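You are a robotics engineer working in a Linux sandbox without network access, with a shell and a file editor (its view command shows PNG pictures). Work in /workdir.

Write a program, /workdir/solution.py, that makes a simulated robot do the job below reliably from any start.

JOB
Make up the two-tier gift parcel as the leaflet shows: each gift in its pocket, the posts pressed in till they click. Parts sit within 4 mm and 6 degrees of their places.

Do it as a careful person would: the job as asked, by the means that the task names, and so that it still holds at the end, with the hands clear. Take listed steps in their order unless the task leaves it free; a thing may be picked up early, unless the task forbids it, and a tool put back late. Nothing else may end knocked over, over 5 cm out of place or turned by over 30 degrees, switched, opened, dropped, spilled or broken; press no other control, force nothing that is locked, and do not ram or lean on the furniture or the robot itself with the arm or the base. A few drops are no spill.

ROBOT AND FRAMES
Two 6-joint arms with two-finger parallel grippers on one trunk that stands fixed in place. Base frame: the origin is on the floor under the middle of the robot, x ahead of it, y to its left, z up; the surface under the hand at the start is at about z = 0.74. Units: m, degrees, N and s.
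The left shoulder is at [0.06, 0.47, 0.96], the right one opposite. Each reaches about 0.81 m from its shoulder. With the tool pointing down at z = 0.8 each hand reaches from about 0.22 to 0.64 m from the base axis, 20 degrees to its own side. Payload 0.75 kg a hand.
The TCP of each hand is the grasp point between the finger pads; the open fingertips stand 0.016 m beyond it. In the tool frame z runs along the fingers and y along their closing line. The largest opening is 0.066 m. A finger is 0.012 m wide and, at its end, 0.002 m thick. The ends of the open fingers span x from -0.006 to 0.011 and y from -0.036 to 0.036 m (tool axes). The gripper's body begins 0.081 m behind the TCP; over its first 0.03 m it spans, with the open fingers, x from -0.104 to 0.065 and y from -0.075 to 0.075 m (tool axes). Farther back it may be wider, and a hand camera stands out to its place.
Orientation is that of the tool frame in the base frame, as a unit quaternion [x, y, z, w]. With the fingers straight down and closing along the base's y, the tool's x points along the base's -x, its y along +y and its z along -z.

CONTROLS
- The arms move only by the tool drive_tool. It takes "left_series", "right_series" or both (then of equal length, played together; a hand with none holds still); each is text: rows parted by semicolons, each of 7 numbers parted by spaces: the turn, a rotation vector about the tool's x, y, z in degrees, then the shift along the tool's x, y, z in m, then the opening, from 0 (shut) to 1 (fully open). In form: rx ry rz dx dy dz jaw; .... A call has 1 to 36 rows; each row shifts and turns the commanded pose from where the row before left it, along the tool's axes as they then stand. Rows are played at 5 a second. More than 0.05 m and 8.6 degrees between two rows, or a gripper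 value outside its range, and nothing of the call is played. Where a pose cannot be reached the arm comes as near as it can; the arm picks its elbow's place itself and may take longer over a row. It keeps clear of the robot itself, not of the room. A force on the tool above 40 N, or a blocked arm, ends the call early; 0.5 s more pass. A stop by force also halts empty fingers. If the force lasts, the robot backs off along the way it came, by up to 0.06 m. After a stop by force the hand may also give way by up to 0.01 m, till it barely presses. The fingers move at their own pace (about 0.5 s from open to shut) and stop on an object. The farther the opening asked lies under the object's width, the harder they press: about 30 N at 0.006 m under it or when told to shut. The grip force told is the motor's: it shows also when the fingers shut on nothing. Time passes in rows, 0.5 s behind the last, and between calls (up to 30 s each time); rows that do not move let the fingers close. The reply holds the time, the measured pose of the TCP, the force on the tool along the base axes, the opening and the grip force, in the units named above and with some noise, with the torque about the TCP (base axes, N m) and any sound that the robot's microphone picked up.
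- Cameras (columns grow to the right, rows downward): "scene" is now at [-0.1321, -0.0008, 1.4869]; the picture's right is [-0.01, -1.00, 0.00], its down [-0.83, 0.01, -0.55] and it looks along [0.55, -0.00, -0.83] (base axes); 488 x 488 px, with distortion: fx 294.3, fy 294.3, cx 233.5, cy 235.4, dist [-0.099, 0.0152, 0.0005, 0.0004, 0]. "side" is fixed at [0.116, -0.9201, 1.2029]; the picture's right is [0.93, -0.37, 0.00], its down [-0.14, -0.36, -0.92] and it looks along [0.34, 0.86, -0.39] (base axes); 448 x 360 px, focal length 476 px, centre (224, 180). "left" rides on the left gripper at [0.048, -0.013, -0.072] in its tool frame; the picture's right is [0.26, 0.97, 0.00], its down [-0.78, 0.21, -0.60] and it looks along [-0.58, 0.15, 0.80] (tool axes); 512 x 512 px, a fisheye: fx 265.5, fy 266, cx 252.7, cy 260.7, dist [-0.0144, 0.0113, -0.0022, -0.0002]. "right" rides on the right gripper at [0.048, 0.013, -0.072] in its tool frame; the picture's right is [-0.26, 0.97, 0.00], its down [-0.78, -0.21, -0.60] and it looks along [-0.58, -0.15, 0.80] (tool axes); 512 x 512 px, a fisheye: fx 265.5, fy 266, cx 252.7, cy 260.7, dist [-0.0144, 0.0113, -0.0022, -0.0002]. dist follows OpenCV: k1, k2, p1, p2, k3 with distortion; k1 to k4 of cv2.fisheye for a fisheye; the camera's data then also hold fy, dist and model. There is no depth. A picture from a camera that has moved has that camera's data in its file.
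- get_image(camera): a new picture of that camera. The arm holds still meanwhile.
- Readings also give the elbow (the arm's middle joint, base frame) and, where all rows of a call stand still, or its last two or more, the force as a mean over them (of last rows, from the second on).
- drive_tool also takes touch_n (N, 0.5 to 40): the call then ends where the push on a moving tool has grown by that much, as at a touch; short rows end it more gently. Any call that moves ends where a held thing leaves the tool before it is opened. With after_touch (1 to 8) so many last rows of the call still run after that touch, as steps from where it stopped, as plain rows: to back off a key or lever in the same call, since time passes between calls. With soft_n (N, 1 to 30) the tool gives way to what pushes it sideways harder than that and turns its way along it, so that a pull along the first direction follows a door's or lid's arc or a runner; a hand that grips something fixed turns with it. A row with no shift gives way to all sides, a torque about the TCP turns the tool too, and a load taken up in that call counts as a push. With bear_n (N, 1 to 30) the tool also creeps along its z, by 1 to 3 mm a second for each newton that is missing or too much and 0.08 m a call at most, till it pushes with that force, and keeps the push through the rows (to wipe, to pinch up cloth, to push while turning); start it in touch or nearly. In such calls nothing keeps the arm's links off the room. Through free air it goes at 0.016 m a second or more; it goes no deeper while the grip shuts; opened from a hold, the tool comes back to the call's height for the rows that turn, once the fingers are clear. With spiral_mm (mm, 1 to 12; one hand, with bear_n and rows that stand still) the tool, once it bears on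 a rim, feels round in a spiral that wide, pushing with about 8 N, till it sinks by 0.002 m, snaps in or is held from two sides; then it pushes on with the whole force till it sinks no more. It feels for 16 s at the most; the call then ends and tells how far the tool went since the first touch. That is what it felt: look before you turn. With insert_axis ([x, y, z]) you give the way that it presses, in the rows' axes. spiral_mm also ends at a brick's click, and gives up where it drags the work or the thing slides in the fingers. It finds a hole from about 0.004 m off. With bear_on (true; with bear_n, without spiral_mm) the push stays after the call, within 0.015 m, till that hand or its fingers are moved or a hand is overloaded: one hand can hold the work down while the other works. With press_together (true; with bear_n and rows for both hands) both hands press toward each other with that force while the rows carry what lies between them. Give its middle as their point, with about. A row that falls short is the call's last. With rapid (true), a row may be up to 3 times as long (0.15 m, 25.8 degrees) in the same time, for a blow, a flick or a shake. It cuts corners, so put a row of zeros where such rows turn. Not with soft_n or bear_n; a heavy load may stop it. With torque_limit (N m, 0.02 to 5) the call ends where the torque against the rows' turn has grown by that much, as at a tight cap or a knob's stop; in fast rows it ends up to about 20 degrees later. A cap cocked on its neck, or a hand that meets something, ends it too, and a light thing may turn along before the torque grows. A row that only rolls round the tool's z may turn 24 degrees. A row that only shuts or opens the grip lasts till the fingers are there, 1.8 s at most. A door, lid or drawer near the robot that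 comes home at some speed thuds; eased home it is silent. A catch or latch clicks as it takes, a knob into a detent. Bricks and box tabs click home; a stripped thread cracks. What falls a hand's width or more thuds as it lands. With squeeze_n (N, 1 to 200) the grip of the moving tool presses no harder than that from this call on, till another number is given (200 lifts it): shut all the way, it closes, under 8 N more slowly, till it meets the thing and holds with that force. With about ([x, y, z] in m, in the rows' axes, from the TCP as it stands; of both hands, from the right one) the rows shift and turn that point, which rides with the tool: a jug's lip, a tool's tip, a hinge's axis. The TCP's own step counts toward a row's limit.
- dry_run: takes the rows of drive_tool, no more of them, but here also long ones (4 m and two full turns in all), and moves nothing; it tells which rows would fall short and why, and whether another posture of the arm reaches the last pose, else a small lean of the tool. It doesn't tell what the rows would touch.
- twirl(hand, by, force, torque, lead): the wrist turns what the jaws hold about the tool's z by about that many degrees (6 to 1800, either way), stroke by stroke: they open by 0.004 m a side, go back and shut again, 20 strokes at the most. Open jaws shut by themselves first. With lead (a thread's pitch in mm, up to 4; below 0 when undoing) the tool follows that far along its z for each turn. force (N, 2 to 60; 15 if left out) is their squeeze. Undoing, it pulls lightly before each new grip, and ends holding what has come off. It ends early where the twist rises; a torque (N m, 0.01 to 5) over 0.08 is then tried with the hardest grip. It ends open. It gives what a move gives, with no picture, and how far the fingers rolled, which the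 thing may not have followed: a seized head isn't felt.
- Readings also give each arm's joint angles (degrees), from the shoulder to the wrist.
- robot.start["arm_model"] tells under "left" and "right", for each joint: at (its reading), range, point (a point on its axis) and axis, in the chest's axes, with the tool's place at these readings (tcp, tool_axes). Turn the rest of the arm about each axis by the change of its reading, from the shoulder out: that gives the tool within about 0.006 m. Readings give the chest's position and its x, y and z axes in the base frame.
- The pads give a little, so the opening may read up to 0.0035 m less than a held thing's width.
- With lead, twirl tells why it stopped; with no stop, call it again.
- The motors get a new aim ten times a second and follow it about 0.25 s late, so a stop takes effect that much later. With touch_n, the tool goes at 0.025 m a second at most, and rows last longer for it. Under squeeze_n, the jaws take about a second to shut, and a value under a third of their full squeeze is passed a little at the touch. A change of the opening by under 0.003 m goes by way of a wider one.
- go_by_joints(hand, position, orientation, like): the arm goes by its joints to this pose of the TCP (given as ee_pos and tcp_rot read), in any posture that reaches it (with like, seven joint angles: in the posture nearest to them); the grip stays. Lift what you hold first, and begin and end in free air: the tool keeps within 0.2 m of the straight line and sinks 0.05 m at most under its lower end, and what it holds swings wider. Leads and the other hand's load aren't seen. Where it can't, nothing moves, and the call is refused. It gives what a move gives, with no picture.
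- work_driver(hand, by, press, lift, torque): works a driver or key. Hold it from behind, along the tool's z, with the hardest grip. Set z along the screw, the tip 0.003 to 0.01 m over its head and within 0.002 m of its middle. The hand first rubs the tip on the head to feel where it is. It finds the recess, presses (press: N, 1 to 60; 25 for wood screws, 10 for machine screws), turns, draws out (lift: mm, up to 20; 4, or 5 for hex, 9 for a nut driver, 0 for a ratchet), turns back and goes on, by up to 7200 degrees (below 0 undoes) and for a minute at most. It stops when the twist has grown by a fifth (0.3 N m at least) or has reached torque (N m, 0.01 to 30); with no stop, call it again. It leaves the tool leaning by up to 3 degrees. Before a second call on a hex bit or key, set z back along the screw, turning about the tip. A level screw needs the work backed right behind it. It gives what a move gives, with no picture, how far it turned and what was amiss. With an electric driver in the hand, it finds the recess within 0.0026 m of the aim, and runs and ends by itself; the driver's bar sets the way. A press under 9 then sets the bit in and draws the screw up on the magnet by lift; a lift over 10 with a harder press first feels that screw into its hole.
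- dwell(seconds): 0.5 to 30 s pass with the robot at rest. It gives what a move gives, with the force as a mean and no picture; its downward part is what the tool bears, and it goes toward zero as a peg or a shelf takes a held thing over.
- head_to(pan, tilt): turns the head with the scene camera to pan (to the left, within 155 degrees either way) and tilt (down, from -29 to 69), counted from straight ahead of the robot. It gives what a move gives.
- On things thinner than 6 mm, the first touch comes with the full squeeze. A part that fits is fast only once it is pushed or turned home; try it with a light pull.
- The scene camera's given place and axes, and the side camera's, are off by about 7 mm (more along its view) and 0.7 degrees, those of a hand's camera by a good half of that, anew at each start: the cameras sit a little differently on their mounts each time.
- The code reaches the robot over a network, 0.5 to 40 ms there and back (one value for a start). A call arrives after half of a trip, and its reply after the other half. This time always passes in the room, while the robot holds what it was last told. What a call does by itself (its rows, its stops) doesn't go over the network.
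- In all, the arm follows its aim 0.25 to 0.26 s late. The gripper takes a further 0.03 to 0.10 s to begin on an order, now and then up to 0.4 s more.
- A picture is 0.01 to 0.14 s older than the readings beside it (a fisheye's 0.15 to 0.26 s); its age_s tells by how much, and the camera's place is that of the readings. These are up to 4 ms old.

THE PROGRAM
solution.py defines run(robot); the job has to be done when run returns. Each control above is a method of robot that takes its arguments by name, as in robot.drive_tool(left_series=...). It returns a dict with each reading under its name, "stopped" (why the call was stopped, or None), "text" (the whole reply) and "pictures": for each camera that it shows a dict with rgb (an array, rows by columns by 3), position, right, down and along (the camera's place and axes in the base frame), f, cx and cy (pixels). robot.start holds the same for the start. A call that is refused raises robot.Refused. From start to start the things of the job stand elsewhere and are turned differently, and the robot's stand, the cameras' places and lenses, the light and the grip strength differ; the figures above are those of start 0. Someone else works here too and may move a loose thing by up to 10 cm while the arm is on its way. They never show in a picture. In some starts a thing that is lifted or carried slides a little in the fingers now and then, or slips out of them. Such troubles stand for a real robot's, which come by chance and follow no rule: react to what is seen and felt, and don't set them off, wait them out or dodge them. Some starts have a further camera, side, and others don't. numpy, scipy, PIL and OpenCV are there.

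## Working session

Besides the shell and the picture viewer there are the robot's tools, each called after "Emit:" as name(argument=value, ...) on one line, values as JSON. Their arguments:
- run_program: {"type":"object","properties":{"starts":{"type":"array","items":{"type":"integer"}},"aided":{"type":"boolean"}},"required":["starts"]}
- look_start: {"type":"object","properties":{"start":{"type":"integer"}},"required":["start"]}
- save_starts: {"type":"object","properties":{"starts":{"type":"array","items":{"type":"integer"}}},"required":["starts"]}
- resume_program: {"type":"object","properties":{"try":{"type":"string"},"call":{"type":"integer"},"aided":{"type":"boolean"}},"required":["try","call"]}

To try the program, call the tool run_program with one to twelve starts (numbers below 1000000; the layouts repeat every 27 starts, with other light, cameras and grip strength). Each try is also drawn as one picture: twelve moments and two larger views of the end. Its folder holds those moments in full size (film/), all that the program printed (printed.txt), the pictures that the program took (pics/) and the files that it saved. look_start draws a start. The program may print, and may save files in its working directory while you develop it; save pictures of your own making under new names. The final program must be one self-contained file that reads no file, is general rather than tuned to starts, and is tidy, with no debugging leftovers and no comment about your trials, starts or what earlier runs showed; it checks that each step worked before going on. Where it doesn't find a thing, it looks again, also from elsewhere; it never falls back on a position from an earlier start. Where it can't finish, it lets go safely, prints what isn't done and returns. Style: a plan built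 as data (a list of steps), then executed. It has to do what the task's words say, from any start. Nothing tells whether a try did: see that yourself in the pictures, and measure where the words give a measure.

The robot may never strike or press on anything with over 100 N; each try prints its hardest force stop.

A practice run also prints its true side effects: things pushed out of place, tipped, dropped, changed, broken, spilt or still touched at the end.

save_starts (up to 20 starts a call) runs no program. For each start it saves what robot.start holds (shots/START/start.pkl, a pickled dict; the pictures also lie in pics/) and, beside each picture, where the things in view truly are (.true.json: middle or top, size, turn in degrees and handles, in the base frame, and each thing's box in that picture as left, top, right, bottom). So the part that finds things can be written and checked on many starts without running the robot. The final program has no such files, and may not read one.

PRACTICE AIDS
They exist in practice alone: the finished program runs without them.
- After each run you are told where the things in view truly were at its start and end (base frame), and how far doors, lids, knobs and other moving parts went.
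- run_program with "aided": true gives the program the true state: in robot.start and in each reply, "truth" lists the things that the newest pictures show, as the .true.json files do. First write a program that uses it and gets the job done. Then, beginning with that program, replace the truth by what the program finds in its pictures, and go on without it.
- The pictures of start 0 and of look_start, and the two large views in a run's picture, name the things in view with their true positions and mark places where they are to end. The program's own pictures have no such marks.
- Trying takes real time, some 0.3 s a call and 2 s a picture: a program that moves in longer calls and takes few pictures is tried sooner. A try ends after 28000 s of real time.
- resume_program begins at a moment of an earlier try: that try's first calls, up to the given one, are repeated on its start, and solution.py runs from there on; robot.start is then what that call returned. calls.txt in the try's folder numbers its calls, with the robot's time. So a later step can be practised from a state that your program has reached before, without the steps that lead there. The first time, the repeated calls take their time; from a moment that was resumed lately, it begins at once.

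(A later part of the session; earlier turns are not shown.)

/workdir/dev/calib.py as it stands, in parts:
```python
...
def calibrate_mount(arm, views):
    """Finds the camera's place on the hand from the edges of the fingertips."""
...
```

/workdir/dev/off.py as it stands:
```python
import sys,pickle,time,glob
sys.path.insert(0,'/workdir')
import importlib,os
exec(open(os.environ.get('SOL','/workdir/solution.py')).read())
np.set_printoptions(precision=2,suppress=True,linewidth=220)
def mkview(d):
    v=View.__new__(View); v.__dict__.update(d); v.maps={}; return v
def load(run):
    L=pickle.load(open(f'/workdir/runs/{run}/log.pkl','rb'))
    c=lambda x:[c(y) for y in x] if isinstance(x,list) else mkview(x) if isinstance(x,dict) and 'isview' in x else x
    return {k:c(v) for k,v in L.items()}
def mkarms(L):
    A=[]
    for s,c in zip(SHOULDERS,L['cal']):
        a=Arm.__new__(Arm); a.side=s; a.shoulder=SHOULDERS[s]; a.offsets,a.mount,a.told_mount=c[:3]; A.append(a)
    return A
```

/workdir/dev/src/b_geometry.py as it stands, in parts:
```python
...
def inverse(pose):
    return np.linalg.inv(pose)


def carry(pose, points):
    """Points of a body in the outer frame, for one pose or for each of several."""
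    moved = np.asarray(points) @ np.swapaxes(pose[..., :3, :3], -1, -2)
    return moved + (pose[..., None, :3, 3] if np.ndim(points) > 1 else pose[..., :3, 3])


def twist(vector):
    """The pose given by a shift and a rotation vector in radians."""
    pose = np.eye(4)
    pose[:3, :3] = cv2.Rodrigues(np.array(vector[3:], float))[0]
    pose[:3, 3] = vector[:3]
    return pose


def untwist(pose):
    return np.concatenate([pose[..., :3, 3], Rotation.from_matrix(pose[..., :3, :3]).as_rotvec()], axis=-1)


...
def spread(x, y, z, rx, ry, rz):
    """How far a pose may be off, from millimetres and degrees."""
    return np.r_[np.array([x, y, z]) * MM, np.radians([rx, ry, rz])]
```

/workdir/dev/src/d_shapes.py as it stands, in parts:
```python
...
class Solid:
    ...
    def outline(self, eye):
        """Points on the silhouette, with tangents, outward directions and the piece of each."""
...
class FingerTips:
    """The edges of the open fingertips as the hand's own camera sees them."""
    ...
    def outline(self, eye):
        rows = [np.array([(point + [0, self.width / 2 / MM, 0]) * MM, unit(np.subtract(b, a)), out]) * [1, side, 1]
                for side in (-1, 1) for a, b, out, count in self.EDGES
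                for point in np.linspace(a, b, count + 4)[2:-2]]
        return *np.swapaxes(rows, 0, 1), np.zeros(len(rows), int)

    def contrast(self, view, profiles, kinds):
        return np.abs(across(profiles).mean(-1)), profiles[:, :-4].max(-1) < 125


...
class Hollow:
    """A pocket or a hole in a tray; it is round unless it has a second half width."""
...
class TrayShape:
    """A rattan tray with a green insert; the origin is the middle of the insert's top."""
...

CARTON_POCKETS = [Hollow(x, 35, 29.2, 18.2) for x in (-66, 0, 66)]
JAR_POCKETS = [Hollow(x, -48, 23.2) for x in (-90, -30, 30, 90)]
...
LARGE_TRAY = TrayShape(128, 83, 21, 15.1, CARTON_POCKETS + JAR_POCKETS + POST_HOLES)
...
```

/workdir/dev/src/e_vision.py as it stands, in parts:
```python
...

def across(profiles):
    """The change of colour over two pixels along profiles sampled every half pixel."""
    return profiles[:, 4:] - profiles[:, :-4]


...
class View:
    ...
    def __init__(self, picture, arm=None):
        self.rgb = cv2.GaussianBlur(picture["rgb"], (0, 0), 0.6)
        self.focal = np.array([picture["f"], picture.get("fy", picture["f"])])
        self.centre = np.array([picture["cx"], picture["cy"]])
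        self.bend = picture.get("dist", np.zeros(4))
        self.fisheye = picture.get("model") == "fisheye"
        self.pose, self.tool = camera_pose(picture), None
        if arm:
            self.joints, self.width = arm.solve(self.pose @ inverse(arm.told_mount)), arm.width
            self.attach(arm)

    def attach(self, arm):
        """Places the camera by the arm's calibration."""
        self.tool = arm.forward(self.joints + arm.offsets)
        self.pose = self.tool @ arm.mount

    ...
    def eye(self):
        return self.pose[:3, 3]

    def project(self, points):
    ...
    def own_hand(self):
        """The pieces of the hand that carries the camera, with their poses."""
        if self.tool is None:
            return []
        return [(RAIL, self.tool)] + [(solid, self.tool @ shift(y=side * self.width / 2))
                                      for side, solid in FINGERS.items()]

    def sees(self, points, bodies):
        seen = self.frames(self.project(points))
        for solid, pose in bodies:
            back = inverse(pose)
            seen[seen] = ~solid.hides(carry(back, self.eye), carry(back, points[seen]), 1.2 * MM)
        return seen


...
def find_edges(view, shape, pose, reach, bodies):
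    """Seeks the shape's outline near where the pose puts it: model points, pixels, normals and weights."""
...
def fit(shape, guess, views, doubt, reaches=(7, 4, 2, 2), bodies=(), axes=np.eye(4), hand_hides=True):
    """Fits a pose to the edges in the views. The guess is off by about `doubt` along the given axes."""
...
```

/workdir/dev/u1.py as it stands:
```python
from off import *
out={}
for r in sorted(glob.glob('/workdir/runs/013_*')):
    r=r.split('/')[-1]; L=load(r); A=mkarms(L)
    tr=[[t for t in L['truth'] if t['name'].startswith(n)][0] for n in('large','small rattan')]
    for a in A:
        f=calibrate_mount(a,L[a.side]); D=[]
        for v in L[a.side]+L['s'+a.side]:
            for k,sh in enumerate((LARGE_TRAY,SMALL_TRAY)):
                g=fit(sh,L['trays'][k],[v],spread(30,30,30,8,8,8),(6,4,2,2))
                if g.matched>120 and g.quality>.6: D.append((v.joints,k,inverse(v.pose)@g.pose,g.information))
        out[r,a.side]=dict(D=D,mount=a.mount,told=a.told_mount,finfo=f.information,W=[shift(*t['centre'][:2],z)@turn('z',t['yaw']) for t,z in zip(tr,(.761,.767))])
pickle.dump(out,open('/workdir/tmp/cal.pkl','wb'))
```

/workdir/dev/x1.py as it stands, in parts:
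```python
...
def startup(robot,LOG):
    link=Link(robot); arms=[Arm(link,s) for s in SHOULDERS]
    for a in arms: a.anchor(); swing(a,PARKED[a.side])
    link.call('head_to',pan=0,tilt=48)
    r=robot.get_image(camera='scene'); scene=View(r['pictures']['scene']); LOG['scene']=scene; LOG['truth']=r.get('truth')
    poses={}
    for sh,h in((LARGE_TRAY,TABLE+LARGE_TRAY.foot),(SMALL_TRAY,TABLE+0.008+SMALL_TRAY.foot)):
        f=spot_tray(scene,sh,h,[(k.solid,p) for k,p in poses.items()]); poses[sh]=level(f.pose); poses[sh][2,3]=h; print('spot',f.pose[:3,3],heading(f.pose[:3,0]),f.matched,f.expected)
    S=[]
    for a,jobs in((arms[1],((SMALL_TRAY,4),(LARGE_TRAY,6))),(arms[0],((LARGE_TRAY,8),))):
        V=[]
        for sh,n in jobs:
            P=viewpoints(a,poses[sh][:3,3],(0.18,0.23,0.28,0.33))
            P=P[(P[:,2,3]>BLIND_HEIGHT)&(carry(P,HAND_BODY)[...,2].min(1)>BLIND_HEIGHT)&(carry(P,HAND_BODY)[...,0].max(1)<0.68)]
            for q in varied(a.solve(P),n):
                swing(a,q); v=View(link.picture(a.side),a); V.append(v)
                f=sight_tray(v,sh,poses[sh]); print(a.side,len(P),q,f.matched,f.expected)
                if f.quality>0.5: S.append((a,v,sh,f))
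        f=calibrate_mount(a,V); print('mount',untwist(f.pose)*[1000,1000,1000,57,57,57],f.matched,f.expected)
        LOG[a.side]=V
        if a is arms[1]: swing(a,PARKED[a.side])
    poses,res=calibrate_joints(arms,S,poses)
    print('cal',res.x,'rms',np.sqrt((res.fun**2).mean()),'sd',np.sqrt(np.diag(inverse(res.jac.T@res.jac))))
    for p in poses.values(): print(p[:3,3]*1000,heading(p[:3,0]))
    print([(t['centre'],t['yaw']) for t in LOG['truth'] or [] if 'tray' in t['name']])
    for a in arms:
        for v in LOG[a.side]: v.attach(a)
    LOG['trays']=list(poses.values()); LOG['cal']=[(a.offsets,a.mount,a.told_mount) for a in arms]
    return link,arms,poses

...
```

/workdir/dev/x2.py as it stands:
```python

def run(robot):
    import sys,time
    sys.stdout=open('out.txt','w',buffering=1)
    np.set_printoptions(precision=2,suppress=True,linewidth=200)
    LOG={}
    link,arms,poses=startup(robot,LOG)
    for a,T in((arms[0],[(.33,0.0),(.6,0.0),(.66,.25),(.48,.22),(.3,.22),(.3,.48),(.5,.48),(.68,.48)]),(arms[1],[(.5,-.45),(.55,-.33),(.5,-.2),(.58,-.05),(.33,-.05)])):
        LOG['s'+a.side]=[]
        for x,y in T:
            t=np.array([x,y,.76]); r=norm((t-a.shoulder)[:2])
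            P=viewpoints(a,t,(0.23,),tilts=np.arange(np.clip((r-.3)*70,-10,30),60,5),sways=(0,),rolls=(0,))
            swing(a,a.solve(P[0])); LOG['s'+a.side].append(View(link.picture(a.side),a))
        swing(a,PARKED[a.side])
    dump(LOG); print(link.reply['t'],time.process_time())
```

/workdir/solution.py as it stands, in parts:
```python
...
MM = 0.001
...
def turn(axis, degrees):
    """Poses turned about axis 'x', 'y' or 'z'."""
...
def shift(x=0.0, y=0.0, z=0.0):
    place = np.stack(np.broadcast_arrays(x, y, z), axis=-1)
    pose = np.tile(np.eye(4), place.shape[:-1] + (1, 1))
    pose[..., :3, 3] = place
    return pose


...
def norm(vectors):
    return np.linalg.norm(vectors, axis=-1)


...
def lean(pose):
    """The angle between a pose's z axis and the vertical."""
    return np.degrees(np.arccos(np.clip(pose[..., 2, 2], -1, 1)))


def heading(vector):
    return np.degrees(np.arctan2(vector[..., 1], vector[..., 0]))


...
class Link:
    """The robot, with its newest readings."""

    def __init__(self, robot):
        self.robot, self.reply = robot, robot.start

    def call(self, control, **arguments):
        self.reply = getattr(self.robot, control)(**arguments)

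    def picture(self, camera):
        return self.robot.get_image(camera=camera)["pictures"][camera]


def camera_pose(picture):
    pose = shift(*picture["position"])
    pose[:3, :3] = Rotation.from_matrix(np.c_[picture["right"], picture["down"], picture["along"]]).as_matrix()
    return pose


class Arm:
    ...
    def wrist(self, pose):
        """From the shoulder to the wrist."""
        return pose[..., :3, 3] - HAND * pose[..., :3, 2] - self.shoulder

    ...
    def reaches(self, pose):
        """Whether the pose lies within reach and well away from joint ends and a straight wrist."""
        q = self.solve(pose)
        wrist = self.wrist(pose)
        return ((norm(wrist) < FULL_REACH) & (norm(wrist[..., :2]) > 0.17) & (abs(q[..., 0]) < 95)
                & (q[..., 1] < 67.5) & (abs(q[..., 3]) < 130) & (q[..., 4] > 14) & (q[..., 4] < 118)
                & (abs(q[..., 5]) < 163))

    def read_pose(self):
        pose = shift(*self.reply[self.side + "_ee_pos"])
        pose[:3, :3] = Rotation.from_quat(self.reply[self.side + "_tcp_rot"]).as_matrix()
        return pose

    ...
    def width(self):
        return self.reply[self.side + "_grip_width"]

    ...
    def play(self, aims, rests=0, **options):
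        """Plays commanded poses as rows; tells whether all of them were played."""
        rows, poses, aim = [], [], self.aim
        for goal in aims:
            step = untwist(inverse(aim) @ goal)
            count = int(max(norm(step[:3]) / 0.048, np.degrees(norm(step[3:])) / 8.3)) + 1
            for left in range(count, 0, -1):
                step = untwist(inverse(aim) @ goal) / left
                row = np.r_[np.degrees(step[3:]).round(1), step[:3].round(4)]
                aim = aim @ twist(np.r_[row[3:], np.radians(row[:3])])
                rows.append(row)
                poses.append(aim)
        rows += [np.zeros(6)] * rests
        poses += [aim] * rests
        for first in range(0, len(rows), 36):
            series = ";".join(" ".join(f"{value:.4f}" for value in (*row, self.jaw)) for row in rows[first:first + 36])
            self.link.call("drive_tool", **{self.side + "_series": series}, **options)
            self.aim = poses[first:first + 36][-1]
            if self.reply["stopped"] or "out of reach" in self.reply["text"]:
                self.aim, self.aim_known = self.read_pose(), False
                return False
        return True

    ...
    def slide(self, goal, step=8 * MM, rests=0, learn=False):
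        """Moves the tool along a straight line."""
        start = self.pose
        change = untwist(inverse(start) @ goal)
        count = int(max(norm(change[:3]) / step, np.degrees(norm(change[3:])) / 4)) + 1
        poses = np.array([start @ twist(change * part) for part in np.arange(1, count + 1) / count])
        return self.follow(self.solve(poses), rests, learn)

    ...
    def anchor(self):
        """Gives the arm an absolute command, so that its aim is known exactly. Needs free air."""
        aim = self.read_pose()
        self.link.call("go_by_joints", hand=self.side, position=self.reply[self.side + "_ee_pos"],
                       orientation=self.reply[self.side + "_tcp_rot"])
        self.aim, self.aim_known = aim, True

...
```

```bash
cd /workdir/dev; cat >> off.py <<'EOF'
def draw(v,items,sc=2,box=None,gain=1):
    im=cv2.resize(np.clip(v.rgb[...,::-1]*float(gain),0,255).astype(np.uint8),None,fx=sc,fy=sc,interpolation=cv2.INTER_CUBIC)
    for it in items:
        sh,T=it[:2]; col=it[2] if len(it)>2 else (255,0,255)
        P=sh if isinstance(sh,np.ndarray) else sh.outline(carry(inverse(T),v.eye))[0]
        for u in v.project(carry(T,P)):
            cv2.circle(im,tuple(int(x) for x in np.round(((u+.5)*sc-.5)*16)),14,col,-1,cv2.LINE_AA,4)
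    if box is not None: im=im[int(box[1]*sc):int(box[3]*sc),int(box[0]*sc):int(box[2]*sc)]
    return im
def sheet(ims,cols,out='/workdir/tmp/m.png'):
    H=max(i.shape[0] for i in ims);W=max(i.shape[1] for i in ims)
    ims=[np.pad(i,((0,H-i.shape[0]),(0,W-i.shape[1]),(0,0))) for i in ims]
    while len(ims)%cols: ims.append(ims[0]*0)
    cv2.imwrite(out,np.vstack([np.hstack(ims[i:i+cols]) for i in range(0,len(ims),cols)]))
EOF
cat > u4.py <<'EOF'
from off import *
ims=[]
for r in ('013_start50','013_start39','013_start29'):
    L=load(r); A=mkarms(L)
    for a in A:
        E=[]
        f=calibrate_mount(a,L[a.side]); print(untwist(f.pose)*[1000,1000,1000,57,57,57],f.matched)
        if r[-2:]=='50':
            s=copy.copy(L[a.side][0]); s.rgb=np.mean([v.rgb for v in L[a.side]],0); s.pose=a.told_mount; ims.append(draw(s,[(FingerTips(.066),f.pose)],2.4,(60,150,460,380),1.5))
            v=L[a.side][4]; g=fit(LARGE_TRAY,L['trays'][0],[v],spread(30,30,30,8,8,8),(6,4,2,2)); ims.append(draw(v,[(LARGE_TRAY,g.pose)],3.2,(100,20,400,220)))
        for v in L[a.side][-6:]:
            g=fit(LARGE_TRAY,L['trays'][0],[v],spread(30,30,30,8,8,8),(6,4,2,2)); P,_,_,K=LARGE_TRAY.outline(carry(inverse(g.pose),v.eye)); K=K[v.sees(carry(g.pose,P),v.own_hand())]; E.append((v,g.pose,find_edges(v,LARGE_TRAY,g.pose,2,v.own_hand()),K))
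        f0,c0,b0=v.focal.copy(),v.centre.copy(),v.bend.copy()
        for use in(0,1):
          def f(x):
            o=[]
            for i,(v,T,(P,u,n,w),K) in enumerate(E):
                v.focal=f0+x[:2]*use; v.centre=c0+x[2:4]*use
                o.append((((v.project(carry(T@twist(x[7+6*i:13+6*i]*.001),P))-u)*n).sum(1)+x[4:7][K])*w)
            return np.concatenate(o)
          s=least_squares(f,np.zeros(43),loss='cauchy',f_scale=.3); print(r,a.side,s.x[:7],np.median(abs(f(0*s.x))),np.median(abs(s.fun)))
sheet(ims,2)
EOF
python3 u4.py
```

```text
[ 0.59 -1.6  -4.65 -0.15  0.29  0.27] 68
013_start50 left [  0.   101.87 406.11 -24.85  -0.23   0.29  -0.11] 0.24999999999999625 0.11573902727161
013_start50 left [ 0.42  0.29  0.5   1.56 -0.23  0.29 -0.12] 0.24999999999999625 0.11674926719306591
[-1.34 -0.73 -4.66 -0.1  -0.07  1.53] 56
013_start50 right [ 0.   88.   -0.    0.   -0.17  0.17 -0.26] 0.17857143282891155 0.11186911879879599
013_start50 right [ 0.31  0.03  1.05  1.25 -0.16  0.17 -0.26] 0.17857143282891155 0.11082339317334124
[ 3.34 -1.56 -3.16  0.14 -0.09  0.48] 68
013_start39 left [   0.    -38.89   98.36 -114.24   -0.12    0.15   -0.3 ] 0.138888895511627 0.10443983598071689
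013_start39 left [ 0.88  0.59  1.63  1.55 -0.12  0.15 -0.32] 0.138888895511627 0.10523556157708275
[ 6.7   2.43 -3.32 -0.03  0.25 -0.52] 68
013_start39 right [-236.57  -23.99 -107.3   -52.1    -0.2     0.21   -0.34] 0.20833332836627028 0.1127333118821629
013_start39 right [ 0.37  0.7  -0.96  3.97 -0.2   0.21 -0.36] 0.20833332836627028 0.11126934071226251
[-2.28 -2.   -1.37  0.09  0.02 -0.15] 68
013_start29 left [-9.56 -5.2   7.76 -9.09 -0.04  0.07 -0.34] 0.09615384787321103 0.09002940395788847
013_start29 left [ 0.09  0.4   0.44  1.49 -0.04  0.07 -0.35] 0.09615384787321103 0.08851257731465739
[-0.51  0.18  3.27 -0.21  0.18  0.3 ] 68
013_start29 right [ 231.6  -239.62 -561.99  172.03    0.01   -0.     -0.17] 0.09375000000000713 0.0943580740786009
013_start29 right [ 0.61  0.67 -0.15  4.17  0.02 -0.01 -0.19] 0.09375000000000713 0.08940656336113528
```

View /workdir/tmp/m.png

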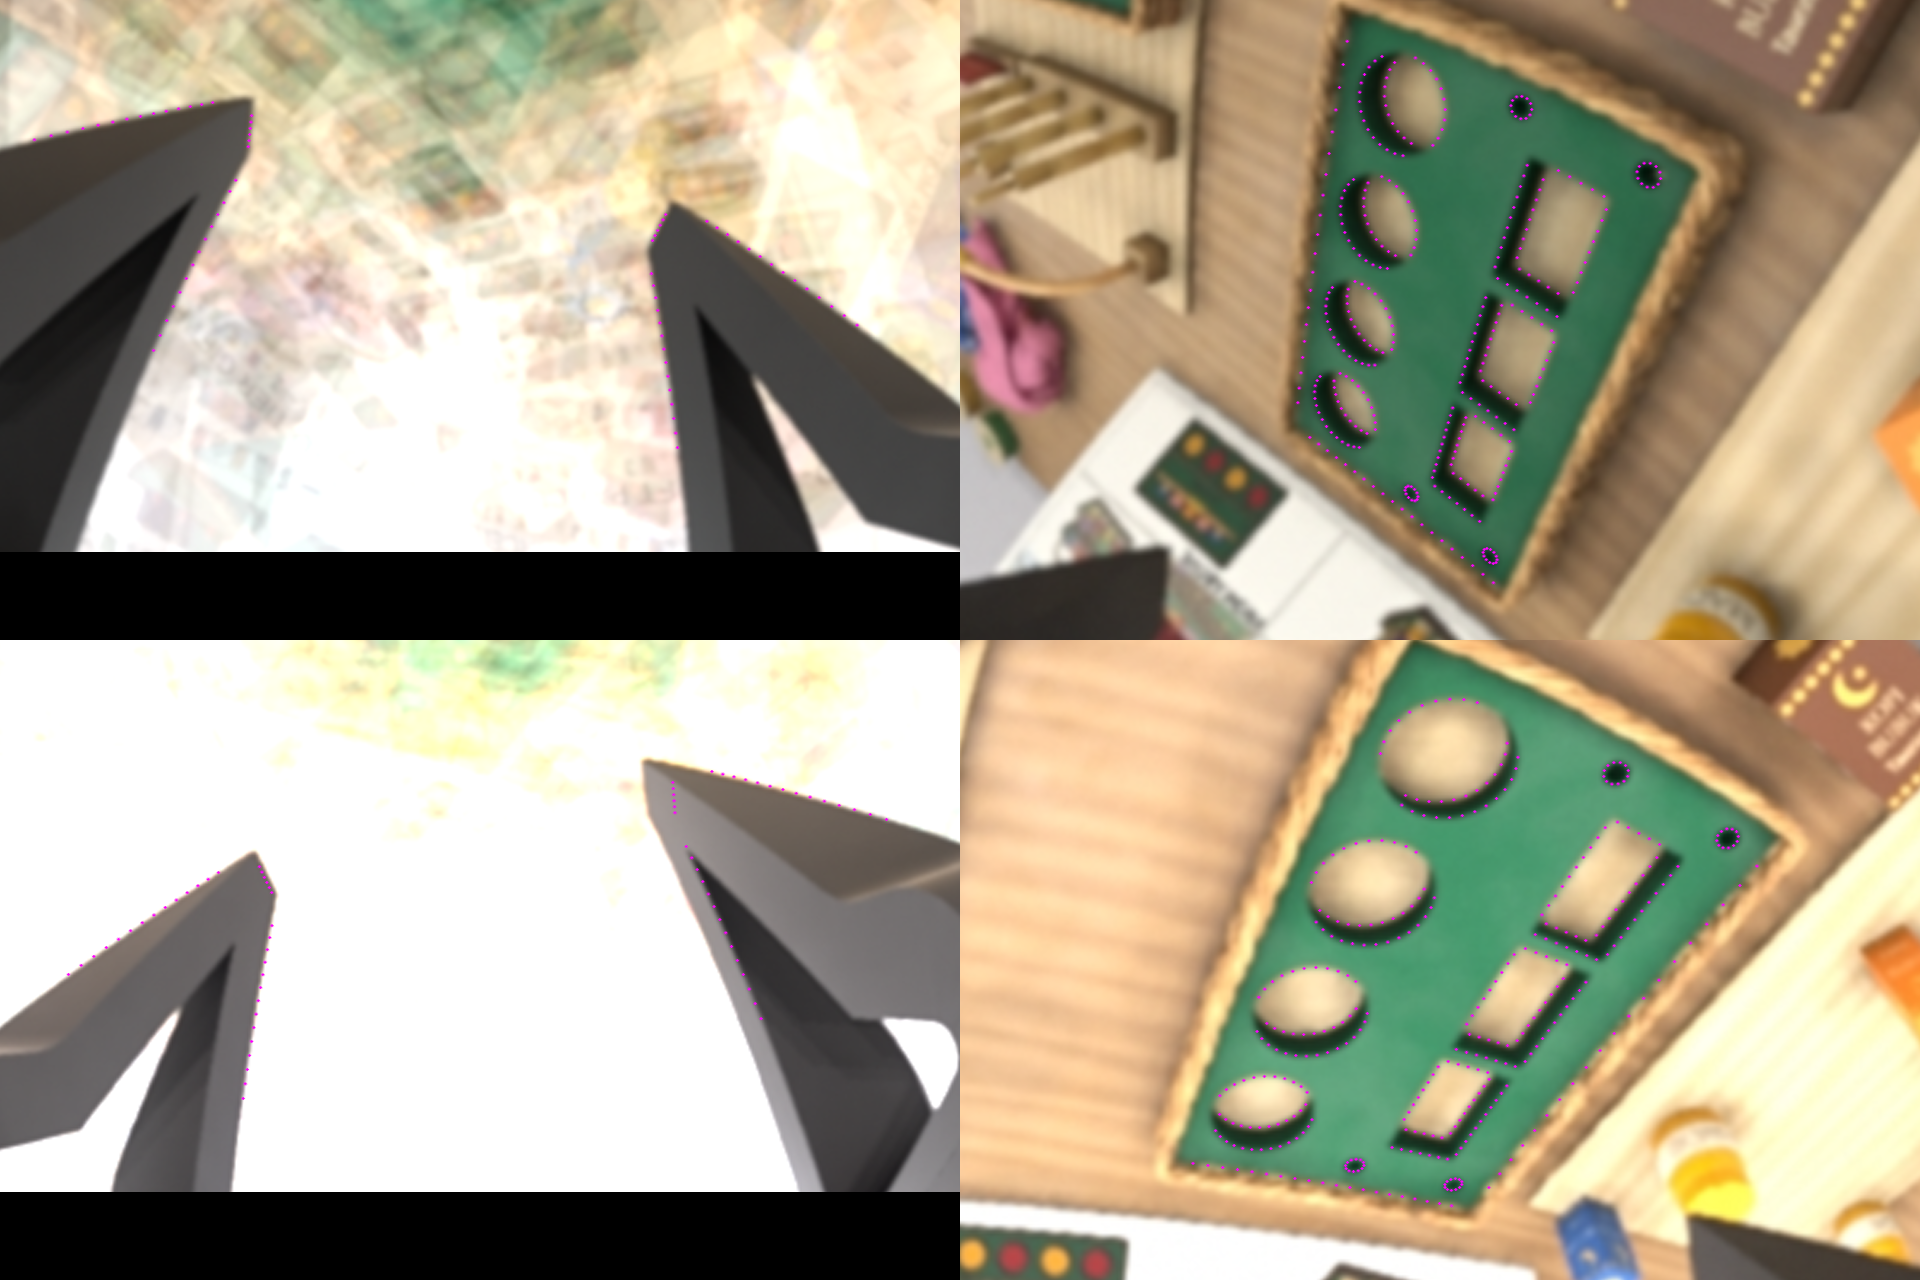

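```bash
cd /workdir/dev; cat > src/c_arm.py <<'EOF'

# ---------------------------------------------------------------- arms

UPPER_ARM = np.array([0.06, 0.0, 0.3])
FOREARM = 0.3
HAND = 0.2
FULL_REACH = 0.598
OPENING = 0.066
SHOULDERS = {"left": np.array([0.06, 0.47, 0.96]), "right": np.array([0.06, -0.47, 0.96])}


def chain(joints):
    """The tool's pose as seen from the shoulder."""
    q = np.moveaxis(joints, -1, 0)
    return (turn("z", q[0]) @ turn("y", q[1]) @ shift(*UPPER_ARM) @ turn("y", q[2]) @ shift(z=FOREARM)
            @ turn("z", q[3]) @ turn("y", q[4]) @ turn("z", q[5]) @ shift(z=HAND))


def unchain(pose):
    wrist, upper = pose[..., :3, 3] - HAND * pose[..., :3, 2], norm(UPPER_ARM)
    crook = np.arctan2(UPPER_ARM[0], UPPER_ARM[2])
    bend = np.arccos(np.clip((norm(wrist) ** 2 - upper ** 2 - FOREARM ** 2) / (2 * upper * FOREARM), -1, 1))
    rise = np.arctan2(norm(wrist[..., :2]), wrist[..., 2])
    rise = rise - np.arctan2(FOREARM * np.sin(bend), upper + FOREARM * np.cos(bend))
    q1, q2, q3 = heading(wrist), np.degrees(rise - crook), np.degrees(bend + crook)
    hand = turn("y", -q2 - q3) @ turn("z", -q1) @ pose
    roll = np.degrees(np.arctan2(hand[..., 2, 1], -hand[..., 2, 0]))
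    return np.stack([q1, q2, q3, heading(hand[..., :3, 2]), lean(hand), roll], axis=-1)


def camera_pose(picture):
    pose = shift(*picture["position"])
    pose[:3, :3] = Rotation.from_matrix(np.c_[picture["right"], picture["down"], picture["along"]]).as_matrix()
    return pose


class Link:
    """The robot, with its newest readings."""

    def __init__(self, robot):
        self.robot, self.reply = robot, robot.start

    def call(self, control, **arguments):
        self.reply = getattr(self.robot, control)(**arguments)

    def picture(self, camera):
        return self.robot.get_image(camera=camera)["pictures"][camera]


class Arm:
    """One arm: its calibration, and motion that allows for joint friction.

    Joint angles are those that the motors read; poses are true ones unless called told or aim.
    """

    def __init__(self, link, side):
        self.link, self.side, self.shoulder = link, side, SHOULDERS[side]
        self.base = self.told_base = shift(*self.shoulder)
        self.mount = self.told_mount = inverse(self.told_pose) @ camera_pose(self.reply["pictures"][side])
        self.offsets = np.zeros(6)      # true joint angles less the read ones
        self.aim = self.told_pose       # the commanded pose
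        self.aim_known = False
        self.jaw = 1.0
        self.load = None                # the part in the hand
        self.grasp = None               # its pose in the tool frame
        # By how much the command must lead each joint to keep it moving up, or down.
        self.lead_up = np.array([0.1, -0.15, 0.06, 0.1, 0.4, 0.3])
        self.lead_down = np.array([-0.1, -2.5, -1.0, -0.2, -0.35, -0.3])

    def forward(self, joints):
        return self.base @ chain(joints + self.offsets)

    def solve(self, pose):
        return unchain(inverse(self.base) @ pose) - self.offsets

    def told_joints(self, pose):
        return unchain(inverse(self.told_base) @ pose)

    def wrist(self, pose):
        """From the shoulder to the wrist."""
        return pose[..., :3, 3] - HAND * pose[..., :3, 2] - self.base[:3, 3]

    def reaches(self, pose):
        """Whether the pose lies within reach and well away from joint ends and a straight wrist."""
        q = self.solve(pose)
        wrist = self.wrist(pose)
        return ((norm(wrist) < FULL_REACH) & (norm(wrist[..., :2]) > 0.17) & (abs(q[..., 0]) < 95)
                & (q[..., 1] < 67.5) & (abs(q[..., 3]) < 130) & (q[..., 4] > 14) & (q[..., 4] < 118)
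                & (abs(q[..., 5]) < 163))

    @property
    def reply(self):
        return self.link.reply

    @property
    def told_pose(self):
        pose = shift(*self.reply[self.side + "_ee_pos"])
        pose[:3, :3] = Rotation.from_quat(self.reply[self.side + "_tcp_rot"]).as_matrix()
        return pose

    @property
    def joints(self):
        return self.told_joints(self.told_pose)

    @property
    def pose(self):
        return self.forward(self.joints)

    @property
    def lead(self):
        return self.told_joints(self.aim) - self.joints

    @property
    def width(self):
        return self.reply[self.side + "_grip_width"]

    @property
    def force(self):
        return np.array(self.reply[self.side + "_force"])

    def play(self, commands, rests=0, **options):
        """Plays commanded joint angles as rows; tells whether all of them were played."""
        rows, poses, aim = [], [], self.aim
        for goal in self.told_base @ chain(np.reshape(commands, (-1, 6))):
            step = untwist(inverse(aim) @ goal)
            count = int(max(norm(step[:3]) / 0.048, np.degrees(norm(step[3:])) / 8.3)) + 1
            for left in range(count, 0, -1):
                step = untwist(inverse(aim) @ goal) / left
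                row = np.r_[np.degrees(step[3:]).round(1), step[:3].round(4)]
                aim = aim @ twist(np.r_[row[3:], np.radians(row[:3])])
                rows.append(row)
                poses.append(aim)
        rows += [np.zeros(6)] * rests
        poses += [aim] * rests
        for first in range(0, len(rows), 36):
            series = ";".join(" ".join(f"{value:.4f}" for value in (*row, self.jaw)) for row in rows[first:first + 36])
            self.link.call("drive_tool", **{self.side + "_series": series}, **options)
            self.aim = poses[first:first + 36][-1]
            if self.reply["stopped"] or "out of reach" in self.reply["text"]:
                self.aim, self.aim_known = self.told_pose, False
                return False
        return True

    def follow(self, path, rests=0, learn=False):
        """Moves through joint angles, the command leading each joint by its friction."""
        lead, last, way, commands = np.clip(self.lead, self.lead_down, self.lead_up), self.joints, np.zeros(6), []
        for joints in path:
            moves = abs(joints - last) > 0.04
            way = np.where(moves, np.sign(joints - last), way)
            last = np.where(moves, joints, last)
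            lead = np.where(way > 0, self.lead_up, np.where(way < 0, self.lead_down, lead))
            commands.append(joints + lead)
        run = (path[-1] - path[len(path) // 2]) * way
        done = self.play(commands, rests)
        if done and learn:
            change = 0.25 * np.clip(self.lead - lead, -0.6, 0.6) * (run > 0.4)
            self.lead_up += change * (way > 0)
            self.lead_down += change * (way < 0)
        return done

    def slide(self, goal, step=8 * MM, rests=0, learn=False):
        """Moves the tool along a straight line."""
        start = self.pose
        change = untwist(inverse(start) @ goal)
        count = int(max(norm(change[:3]) / step, np.degrees(norm(change[3:])) / 4)) + 1
        poses = np.array([start @ twist(change * part) for part in np.arange(1, count + 1) / count])
        return self.follow(self.solve(poses), rests, learn)

    def anchor(self):
        """Gives the arm an absolute command, so that its aim is known exactly. Needs free air."""
        aim = self.told_pose
        self.link.call("go_by_joints", hand=self.side, position=self.reply[self.side + "_ee_pos"],
                       orientation=self.reply[self.side + "_tcp_rot"])
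        self.aim, self.aim_known = aim, True

    def set_jaw(self, width, rests=2):
        self.jaw = float(np.clip(width / OPENING, 0, 1))
        return self.play([], rests)

EOF
python3 - <<'EOF'
s=open('src/e_vision.py').read()
s=s.replace('''    """The change of colour over two pixels along profiles sampled every half pixel."""
    return profiles[:, 4:] - profiles[:, :-4]''','''    """The change of light over two pixels along profiles sampled every half pixel, in grey levels."""
    light = profiles ** GAMMA
    return (light[:, 4:] - light[:, :-4]) / (GAMMA * (profiles.mean(1, keepdims=True) + 10) ** (GAMMA - 1))''').replace("def across(","GAMMA = 2.2\n\n\ndef across(")
s=s.replace("arm.solve(self.pose @ inverse(arm.told_mount))","arm.told_joints(self.pose @ inverse(arm.told_mount))").replace("arm.forward(self.joints + arm.offsets)","arm.forward(self.joints)")
s=s.replace('''self.rgb = cv2.GaussianBlur(picture["rgb"], (0, 0), 0.6)''','''light = cv2.GaussianBlur(picture["rgb"].astype(np.float32) ** GAMMA, (0, 0), 0.6)
        self.rgb = np.round(light ** (1 / GAMMA)).astype(np.uint8)''')
open('src/e_vision.py','w').write(s)
s=open('src/d_shapes.py').read()
s=s.replace('''        return np.abs(across(profiles).mean(-1)), profiles[:, :-4].max(-1) < 125''','''        finger_level = np.percentile(view.rgb[300:400, 60:450].mean(-1), 25)
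        return across(profiles).mean(-1), np.clip(profiles[:, 4:].mean(-1) / finger_level - 1.3, 0, 1)''')
open('src/d_shapes.py','w').write(s)
s=open('off.py').read()
s=s.replace('''    return {k:c(v) for k,v in L.items()}''','''    L={k:c(v) for k,v in L.items()}
    if run[:3]=='013':
        for h in SHOULDERS:
            for v,f in zip(L[h]+L['s'+h],sorted(glob.glob(f'/workdir/runs/{run}/pics/*_{h}.png'))[1:]):
                v.rgb=np.round(cv2.GaussianBlur(cv2.imread(f)[...,::-1].astype(np.float32)**GAMMA,(0,0),.6)**(1/GAMMA)).astype(np.uint8)
    return L''').replace("a.offsets,a.mount,a.told_mount=c[:3];","a.offsets,a.mount,a.told_mount=c[:3]; a.told_base=shift(*a.shoulder); a.base=c[3] if len(c)>3 else a.told_base;")
open('off.py','w').write(s)
EOF
cat src/[a-e]_*.py calib.py x1.py x2.py > ../solution.py; ls ../runs/013_start50/pics | wc -l
cat > u5.py <<'EOF'
from off import *
def mk(p,small):
    if small: return TrayShape(p[0],p[1],19,p[2],[Hollow(x*p[3],p[4],p[5],p[5]) for x in range(-2,3)]+[Hollow(x*p[6],y*p[7],p[8]) for x in(-1,1) for y in(-1,1)]+[Hollow(x*p[6],0,p[9]) for x in(-1,1)]+[Hollow(0,p[10],p[11],p[12])])
    return TrayShape(p[0],p[1],21,p[2],[Hollow(x*66,p[3],p[4],p[5]) for x in(-1,0,1)]+[Hollow(x*p[6],-48,p[7]) for x in(-1.5,-.5,.5,1.5)]+[Hollow(x*p[8],y,p[11]) for x in(-1,1) for y in p[9:11]])
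for r in sorted(glob.glob('/workdir/runs/013_*')):
    r=r.split('/')[-1]; L=load(r); A=mkarms(L)
    for a in A:
        f=calibrate_mount(a,L[a.side]); print(untwist(f.pose)*[1000,1000,1000,57,57,57],f.matched,end=' ')
        R=[]
        for v in L[a.side][-6:]:
            g=fit(LARGE_TRAY,L['trays'][0],[v],spread(30,30,30,8,8,8),(6,4,2,2)); P,_,_,K=LARGE_TRAY.outline(carry(inverse(g.pose),v.eye)); K=K[v.sees(carry(g.pose,P),v.own_hand())]
            P,u,n,w=find_edges(v,LARGE_TRAY,g.pose,2,v.own_hand()); K=K+3*(P[:,2]<0)+3*((K==1)&(abs(P[:,0])>.105)&(P[:,1]>0)); R.append(np.c_[((u-v.project(carry(g.pose,P)))*n).sum(1),K][w>.5])
        R=np.vstack(R); print(np.array([np.median(R[R[:,1]==k,0]) for k in range(5)]),'%.3f'%np.median(abs(R[:,0])))
EOF
python3 u5.py
```

```text
72
[ 6.8  -2.94 -5.96  0.03  0.13 -0.06] 63 [ 0.12 -0.13  0.04  0.53 -0.25] 0.240
[ 1.7  -2.04  0.14  0.21  0.09 -0.01] 68 [ 0.16 -0.12  0.13  0.44 -0.31] 0.256
[-2.35 -1.98 -0.89  0.03  0.01 -0.17] 68 [ 0.09 -0.16 -0.14  0.55 -0.25] 0.245
[-0.55  0.16  3.62 -0.24  0.2   0.29] 68 [ 0.13 -0.12  0.09  0.46 -0.3 ] 0.248
[ 3.25 -1.56 -2.62  0.02 -0.01  0.42] 68 [ 0.11 -0.13  0.08  0.49 -0.29] 0.245
[ 6.58  2.43 -2.61 -0.04  0.19 -0.51] 66 [ 0.11 -0.12 -0.02  0.48 -0.26] 0.243
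[ 3.13  0.37 -2.06  0.15 -0.54 -0.23] 68 [ 0.15 -0.11  0.31  0.49 -0.24] 0.243
[ 0.15 -1.5   1.35 -0.23 -0.05 -0.  ] 68 [ 0.13 -0.12  0.23  0.44 -0.28] 0.240
[ 1.81 -2.47 -0.22  0.07  0.19  0.1 ] 68 [ 0.11 -0.12  0.35  0.5  -0.24] 0.250
[ 1.88  3.43 -3.87 -0.12  0.11 -0.19] 68 [ 0.12 -0.12  0.12  0.48 -0.26] 0.259
[ 0.49 -1.57 -3.93 -0.16  0.25  0.26] 68 [ 0.11 -0.13  0.45  0.5  -0.26] 0.262
[-3.64 -3.82  2.8  -0.28 -0.12  0.2 ] 68 [ 0.11 -0.11  0.11  0.45 -0.22] 0.210
[-7.23  1.12  7.49  0.36  0.22 -0.06] 68 [ 0.1  -0.15 -0.13  0.47 -0.25] 0.252
[ 5.4   3.07 -1.8   0.26  0.37 -0.38] 68 [ 0.14 -0.14 -0.1   0.48 -0.36] 0.263
[-3.15  1.32  1.28  0.09 -0.21 -0.23] 68 [ 0.1  -0.14  0.14  0.54 -0.23] 0.254
[-7.06  0.34  0.43  0.08  0.19 -0.01] 68 [ 0.12 -0.11  0.21  0.5  -0.23] 0.240
```

```bash
cd /workdir/dev; cat > u5.py <<'EOF'
from off import *
def mk(p,small):
    if small: return TrayShape(p[0],p[1],19,p[2],[Hollow(x*p[3],p[4],p[5],p[5]) for x in range(-2,3)]+[Hollow(x*112,y*p[7],p[8]) for x in(-1,1) for y in(-1,1)]+[Hollow(x*p[6],0,p[9]) for x in(-1,1)]+[Hollow(0,p[10],p[11],p[12])])
    return TrayShape(p[0],p[1],21,p[2],[Hollow(x*66,p[3],p[4],p[5]) for x in(-1,0,1)]+[Hollow(x*p[6],-48,p[7]) for x in(-1.5,-.5,.5,1.5)]+[Hollow(x*p[8],y,p[11]) for x in(-1,1) for y in p[9:11]])
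LL=[load(r.split('/')[-1]) for r in sorted(glob.glob('/workdir/runs/013_*'))]
from scipy.spatial import cKDTree
for small,p in((0,np.array([128,83,15.1,35,29.2,18.2,60,23.2,112,7,63,4.6])),(1,np.array([127.2,45.3,13.1,38,11.9,15.1,112,28,4.2,5.2,-30,35.6,2]))):
  for it in range(3):
    sh=mk(p,small); allp=lambda s:np.vstack([r[0]-[0,0,z] for r in s.rims.values() for z in(0,s.depth)]); P0=allp(sh); tree=cKDTree(P0)
    dP=np.array([(allp(mk(p+1e-4*e,small))-P0)/1e-4 for e in np.eye(len(p))]); H=0;b=0;R=[]
    for L in LL:
        for v in (L['right'][:4] if small else L['right'][4:]+L['left']):
            g=fit(sh,L['trays'][small],[v],spread(30,30,30,8,8,8),(6,4,2,2)); P,u,n,w=find_edges(v,sh,g.pose,2,v.own_hand()); i=tree.query(P)[1]
            f=lambda T,P:(v.project(carry(T,P))*n).sum(1); f0=f(g.pose,P); r=(u*n).sum(1)-f0; w=np.sqrt(w/(1+(r/.4)**2)); R.append(r)
            Jp=np.array([(f(g.pose,P+d[i]*.01)-f0)/.01 for d in dP]).T*w[:,None]; Jx=np.array([(f(g.pose@twist(e*1e-5),P)-f0) for e in np.eye(6)]).T*w[:,None]
            Q=np.linalg.qr(Jx)[0]; Jp-=Q@(Q.T@Jp); H=H+Jp.T@Jp; b=b+Jp.T@(r*w)
    p=p+np.linalg.solve(H,b); print(p,np.median(abs(np.concatenate(R))))
EOF
python3 u5.py
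```

```text
[127.73  82.76  16.41  34.95  29.14  18.18  59.98  23.16 111.87   6.89  62.82   4.96] 0.23214325308798323
[127.67  82.8   16.59  34.93  29.12  18.17  59.97  23.14 111.86   6.88  62.8    5.03] 0.1033045500516323
[127.66  82.87  16.62  34.93  29.12  18.17  59.97  23.14 111.86   6.87  62.8    5.04] 0.09855823218822479
[127.49  45.4   14.35  38.07  12.03  15.1  111.99  27.94   4.48   5.52 -30.    35.9    2.34] 0.2277443110943409
[127.68  45.54  14.59  38.07  12.03  15.08 111.99  27.94   4.53   5.57 -30.    35.98   2.39] 0.12395521998404746
[127.83  45.7   14.64  38.07  12.03  15.08 111.98  27.93   4.54   5.58 -30.01  36.     2.4 ] 0.11782290786505456
```

```bash
cd /workdir/dev; python3 - <<'EOF'
s=open('src/d_shapes.py').read()
i=s.index('CARTON_POCKETS =')
s=s[:i]+'''CARTON_POCKETS = [Hollow(x, 35, 29.15, 18.2) for x in (-66, 0, 66)]
JAR_POCKETS = [Hollow(x, -48, 23.15) for x in (-90, -30, 30, 90)]
POST_HOLES = [Hollow(x, y, 5.05) for x in (-112, 112) for y in (7, 63)]
LARGE_TRAY = TrayShape(127.7, 82.9, 21, 16.6, CARTON_POCKETS + JAR_POCKETS + POST_HOLES)

SWEET_POCKETS = [Hollow(x, 12, 15.1, 15.1) for x in (-76, -38, 0, 38, 76)]
PEG_HOLES = [Hollow(x, y, 4.55) for x in (-112, 112) for y in (-28, 28)]
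ARCH_HOLES = [Hollow(x, 0, 5.6) for x in (-112, 112)]
SLOT = Hollow(0, -30, 36, 2.4)
SMALL_TRAY = TrayShape(127.8, 45.7, 19, 14.6, SWEET_POCKETS + PEG_HOLES + ARCH_HOLES + [SLOT])

'''
open('src/d_shapes.py','w').write(s)
EOF
cat src/[a-e]_*.py calib.py x1.py x2.py > ../solution.py; sed -i 's/g.matched>120 and g.quality>.6/g.matched>120 and g.quality>.6 and norm(v.eye-g.pose[:3,3])<.5/' u1.py; python3 u1.py; cat > u3.py <<'EOF'
from u2 import *
for use in(['M'],['base'],['M','base'],['M','base','g'],['M','base','b'],['M','base','gain'],['M','base','link'],['M','base','ecc']):
    print(use,np.array([solve(k,use)[1] for k in C]))
for k in C:
    p,r,e=solve(k,['M','base']); print(k,len(e),'%.2f'%r,p['M']*[1000,1000,1000,57,57,57],p['base'],p['W'][[2,8]]*1000,e.std(0))
EOF
python3 u3.py
```

```text
['M'] [2.32 2.4  1.81 2.69 1.89 1.71 1.07 1.58 1.34 1.79 2.07 1.44 1.78 0.99 0.87 3.01]
['base'] [1.7  1.53 1.75 2.55 1.92 1.5  1.24 1.27 1.03 1.55 1.61 1.13 1.76 1.91 1.75 1.78]
['M', 'base'] [1.11 0.89 1.08 1.43 1.52 1.09 1.01 1.07 0.81 0.88 1.45 0.7  0.75 0.73 0.72 1.04]
['M', 'base', 'g'] [1.02 0.86 0.99 1.41 1.47 1.08 0.92 0.98 0.73 0.84 1.34 0.69 0.63 0.71 0.64 1.  ]
['M', 'base', 'b'] [1.02 0.85 0.99 1.35 1.49 1.09 0.96 1.   0.79 0.86 1.43 0.67 0.7  0.7  0.67 1.01]
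['M', 'base', 'gain'] [1.05 0.84 0.88 1.4  1.48 1.09 0.9  0.92 0.77 0.86 1.22 0.68 0.65 0.72 0.62 1.02]
['M', 'base', 'link'] [1.09 0.89 1.05 1.42 1.51 1.09 1.   1.06 0.81 0.87 1.26 0.7  0.71 0.73 0.67 1.02]
['M', 'base', 'ecc'] [0.99 0.85 0.76 1.35 1.37 1.01 0.73 0.87 0.68 0.83 1.13 0.63 0.6  0.71 0.58 0.98]
('013_start27', 'left') 12 1.11 [-0.01  0.93 -1.57  0.06 -0.17 -0.02] [-12.3    1.87  -2.25  -0.18   0.3 ] [0.81 0.  ] [0.31 0.89 0.72 0.18 0.12 0.09]
('013_start27', 'right') 14 0.89 [-0.74  0.91  0.1   0.11 -0.12  0.04] [-2.68 -4.76 -1.14  0.25  0.54] [0.33 0.08] [0.48 0.34 0.44 0.11 0.2  0.06]
('013_start29', 'left') 11 1.08 [ 0.73 -0.8  -2.39  0.03 -0.08  0.  ] [-8.78  2.22 -3.63 -0.04  0.11] [1.31 0.  ] [0.51 0.73 0.37 0.16 0.08 0.05]
('013_start29', 'right') 17 1.43 [ 1.77 -0.67  0.78 -0.32 -0.09 -0.03] [10.3   1.11 -0.15 -0.21  0.57] [-0.11  0.16] [0.5  0.66 0.39 0.17 0.19 0.09]
('013_start39', 'left') 16 1.52 [ 0.53 -0.72 -0.71 -0.25 -0.04 -0.04] [ 3.96 -0.99 -1.64  0.18 -0.26] [ 0.59 -0.  ] [0.63 0.79 0.56 0.14 0.15 0.14]
('013_start39', 'right') 16 1.09 [ 1.36  0.8   0.49 -0.03 -0.16 -0.06] [-4.41 -0.99  0.34  0.03 -0.54] [-0.08 -0.04] [0.3  0.33 0.42 0.37 0.39 0.22]
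('013_start40', 'left') 12 1.01 [ 0.59  0.17  0.07  0.02  0.03 -0.07] [-0.92  0.78 -1.42  0.11  0.06] [ 0.51 -0.  ] [0.54 0.34 0.41 0.1  0.1  0.07]
('013_start40', 'right') 14 1.07 [ 0.41  0.91  0.58  0.04 -0.13 -0.12] [ 6.23 -4.47  0.3   0.35  0.01] [ 0.48 -0.59] [0.32 0.64 0.57 0.2  0.19 0.1 ]
('013_start46', 'left') 14 0.81 [ 0.09 -0.78 -1.15 -0.08  0.02  0.14] [-3.76  2.44 -3.23 -0.13 -0.4 ] [0.67 0.49] [0.25 0.5  0.52 0.11 0.18 0.06]
('013_start46', 'right') 16 0.88 [ 1.55 -0.71  0.02 -0.11 -0.05  0.06] [-2.71  1.98 -2.41  0.11  0.64] [0.68 0.19] [0.21 0.67 0.51 0.14 0.3  0.07]
('013_start50', 'left') 13 1.45 [ 0.78 -0.   -0.51  0.   -0.22  0.01] [ 5.59 -3.65 -1.3   0.41 -0.02] [0.47 0.  ] [0.64 0.43 0.46 0.14 0.1  0.12]
('013_start50', 'right') 15 0.70 [ 1.46 -0.39 -0.22 -0.09 -0.11 -0.01] [-0.67 -2.75 -0.77  0.24 -0.59] [-0.    0.28] [0.22 0.26 0.26 0.12 0.36 0.05]
('013_start52', 'left') 12 0.75 [ 0.37  0.06 -0.18  0.06  0.21  0.14] [-4.94  2.86 -1.99 -0.2   0.35] [0.4  0.31] [0.14 0.34 0.4  0.09 0.1  0.08]
('013_start52', 'right') 16 0.73 [ 1.79  0.07  0.13 -0.13 -0.03  0.05] [ 1.25  1.88 -0.82 -0.18  0.22] [ 0.32 -0.02] [0.26 0.42 0.36 0.13 0.29 0.07]
('013_start53', 'left') 11 0.72 [-0.19  1.21  0.48 -0.05  0.05 -0.07] [-0.69 -1.39 -2.16  0.08  0.23] [ 0.78 -0.  ] [0.33 0.33 0.38 0.08 0.07 0.06]
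('013_start53', 'right') 15 1.04 [-0.58  0.98 -0.51 -0.05 -0.13 -0.03] [-10.53  -1.82  -1.89  -0.12   0.39] [0.2  0.48] [0.39 0.32 0.36 0.15 0.46 0.07]
```

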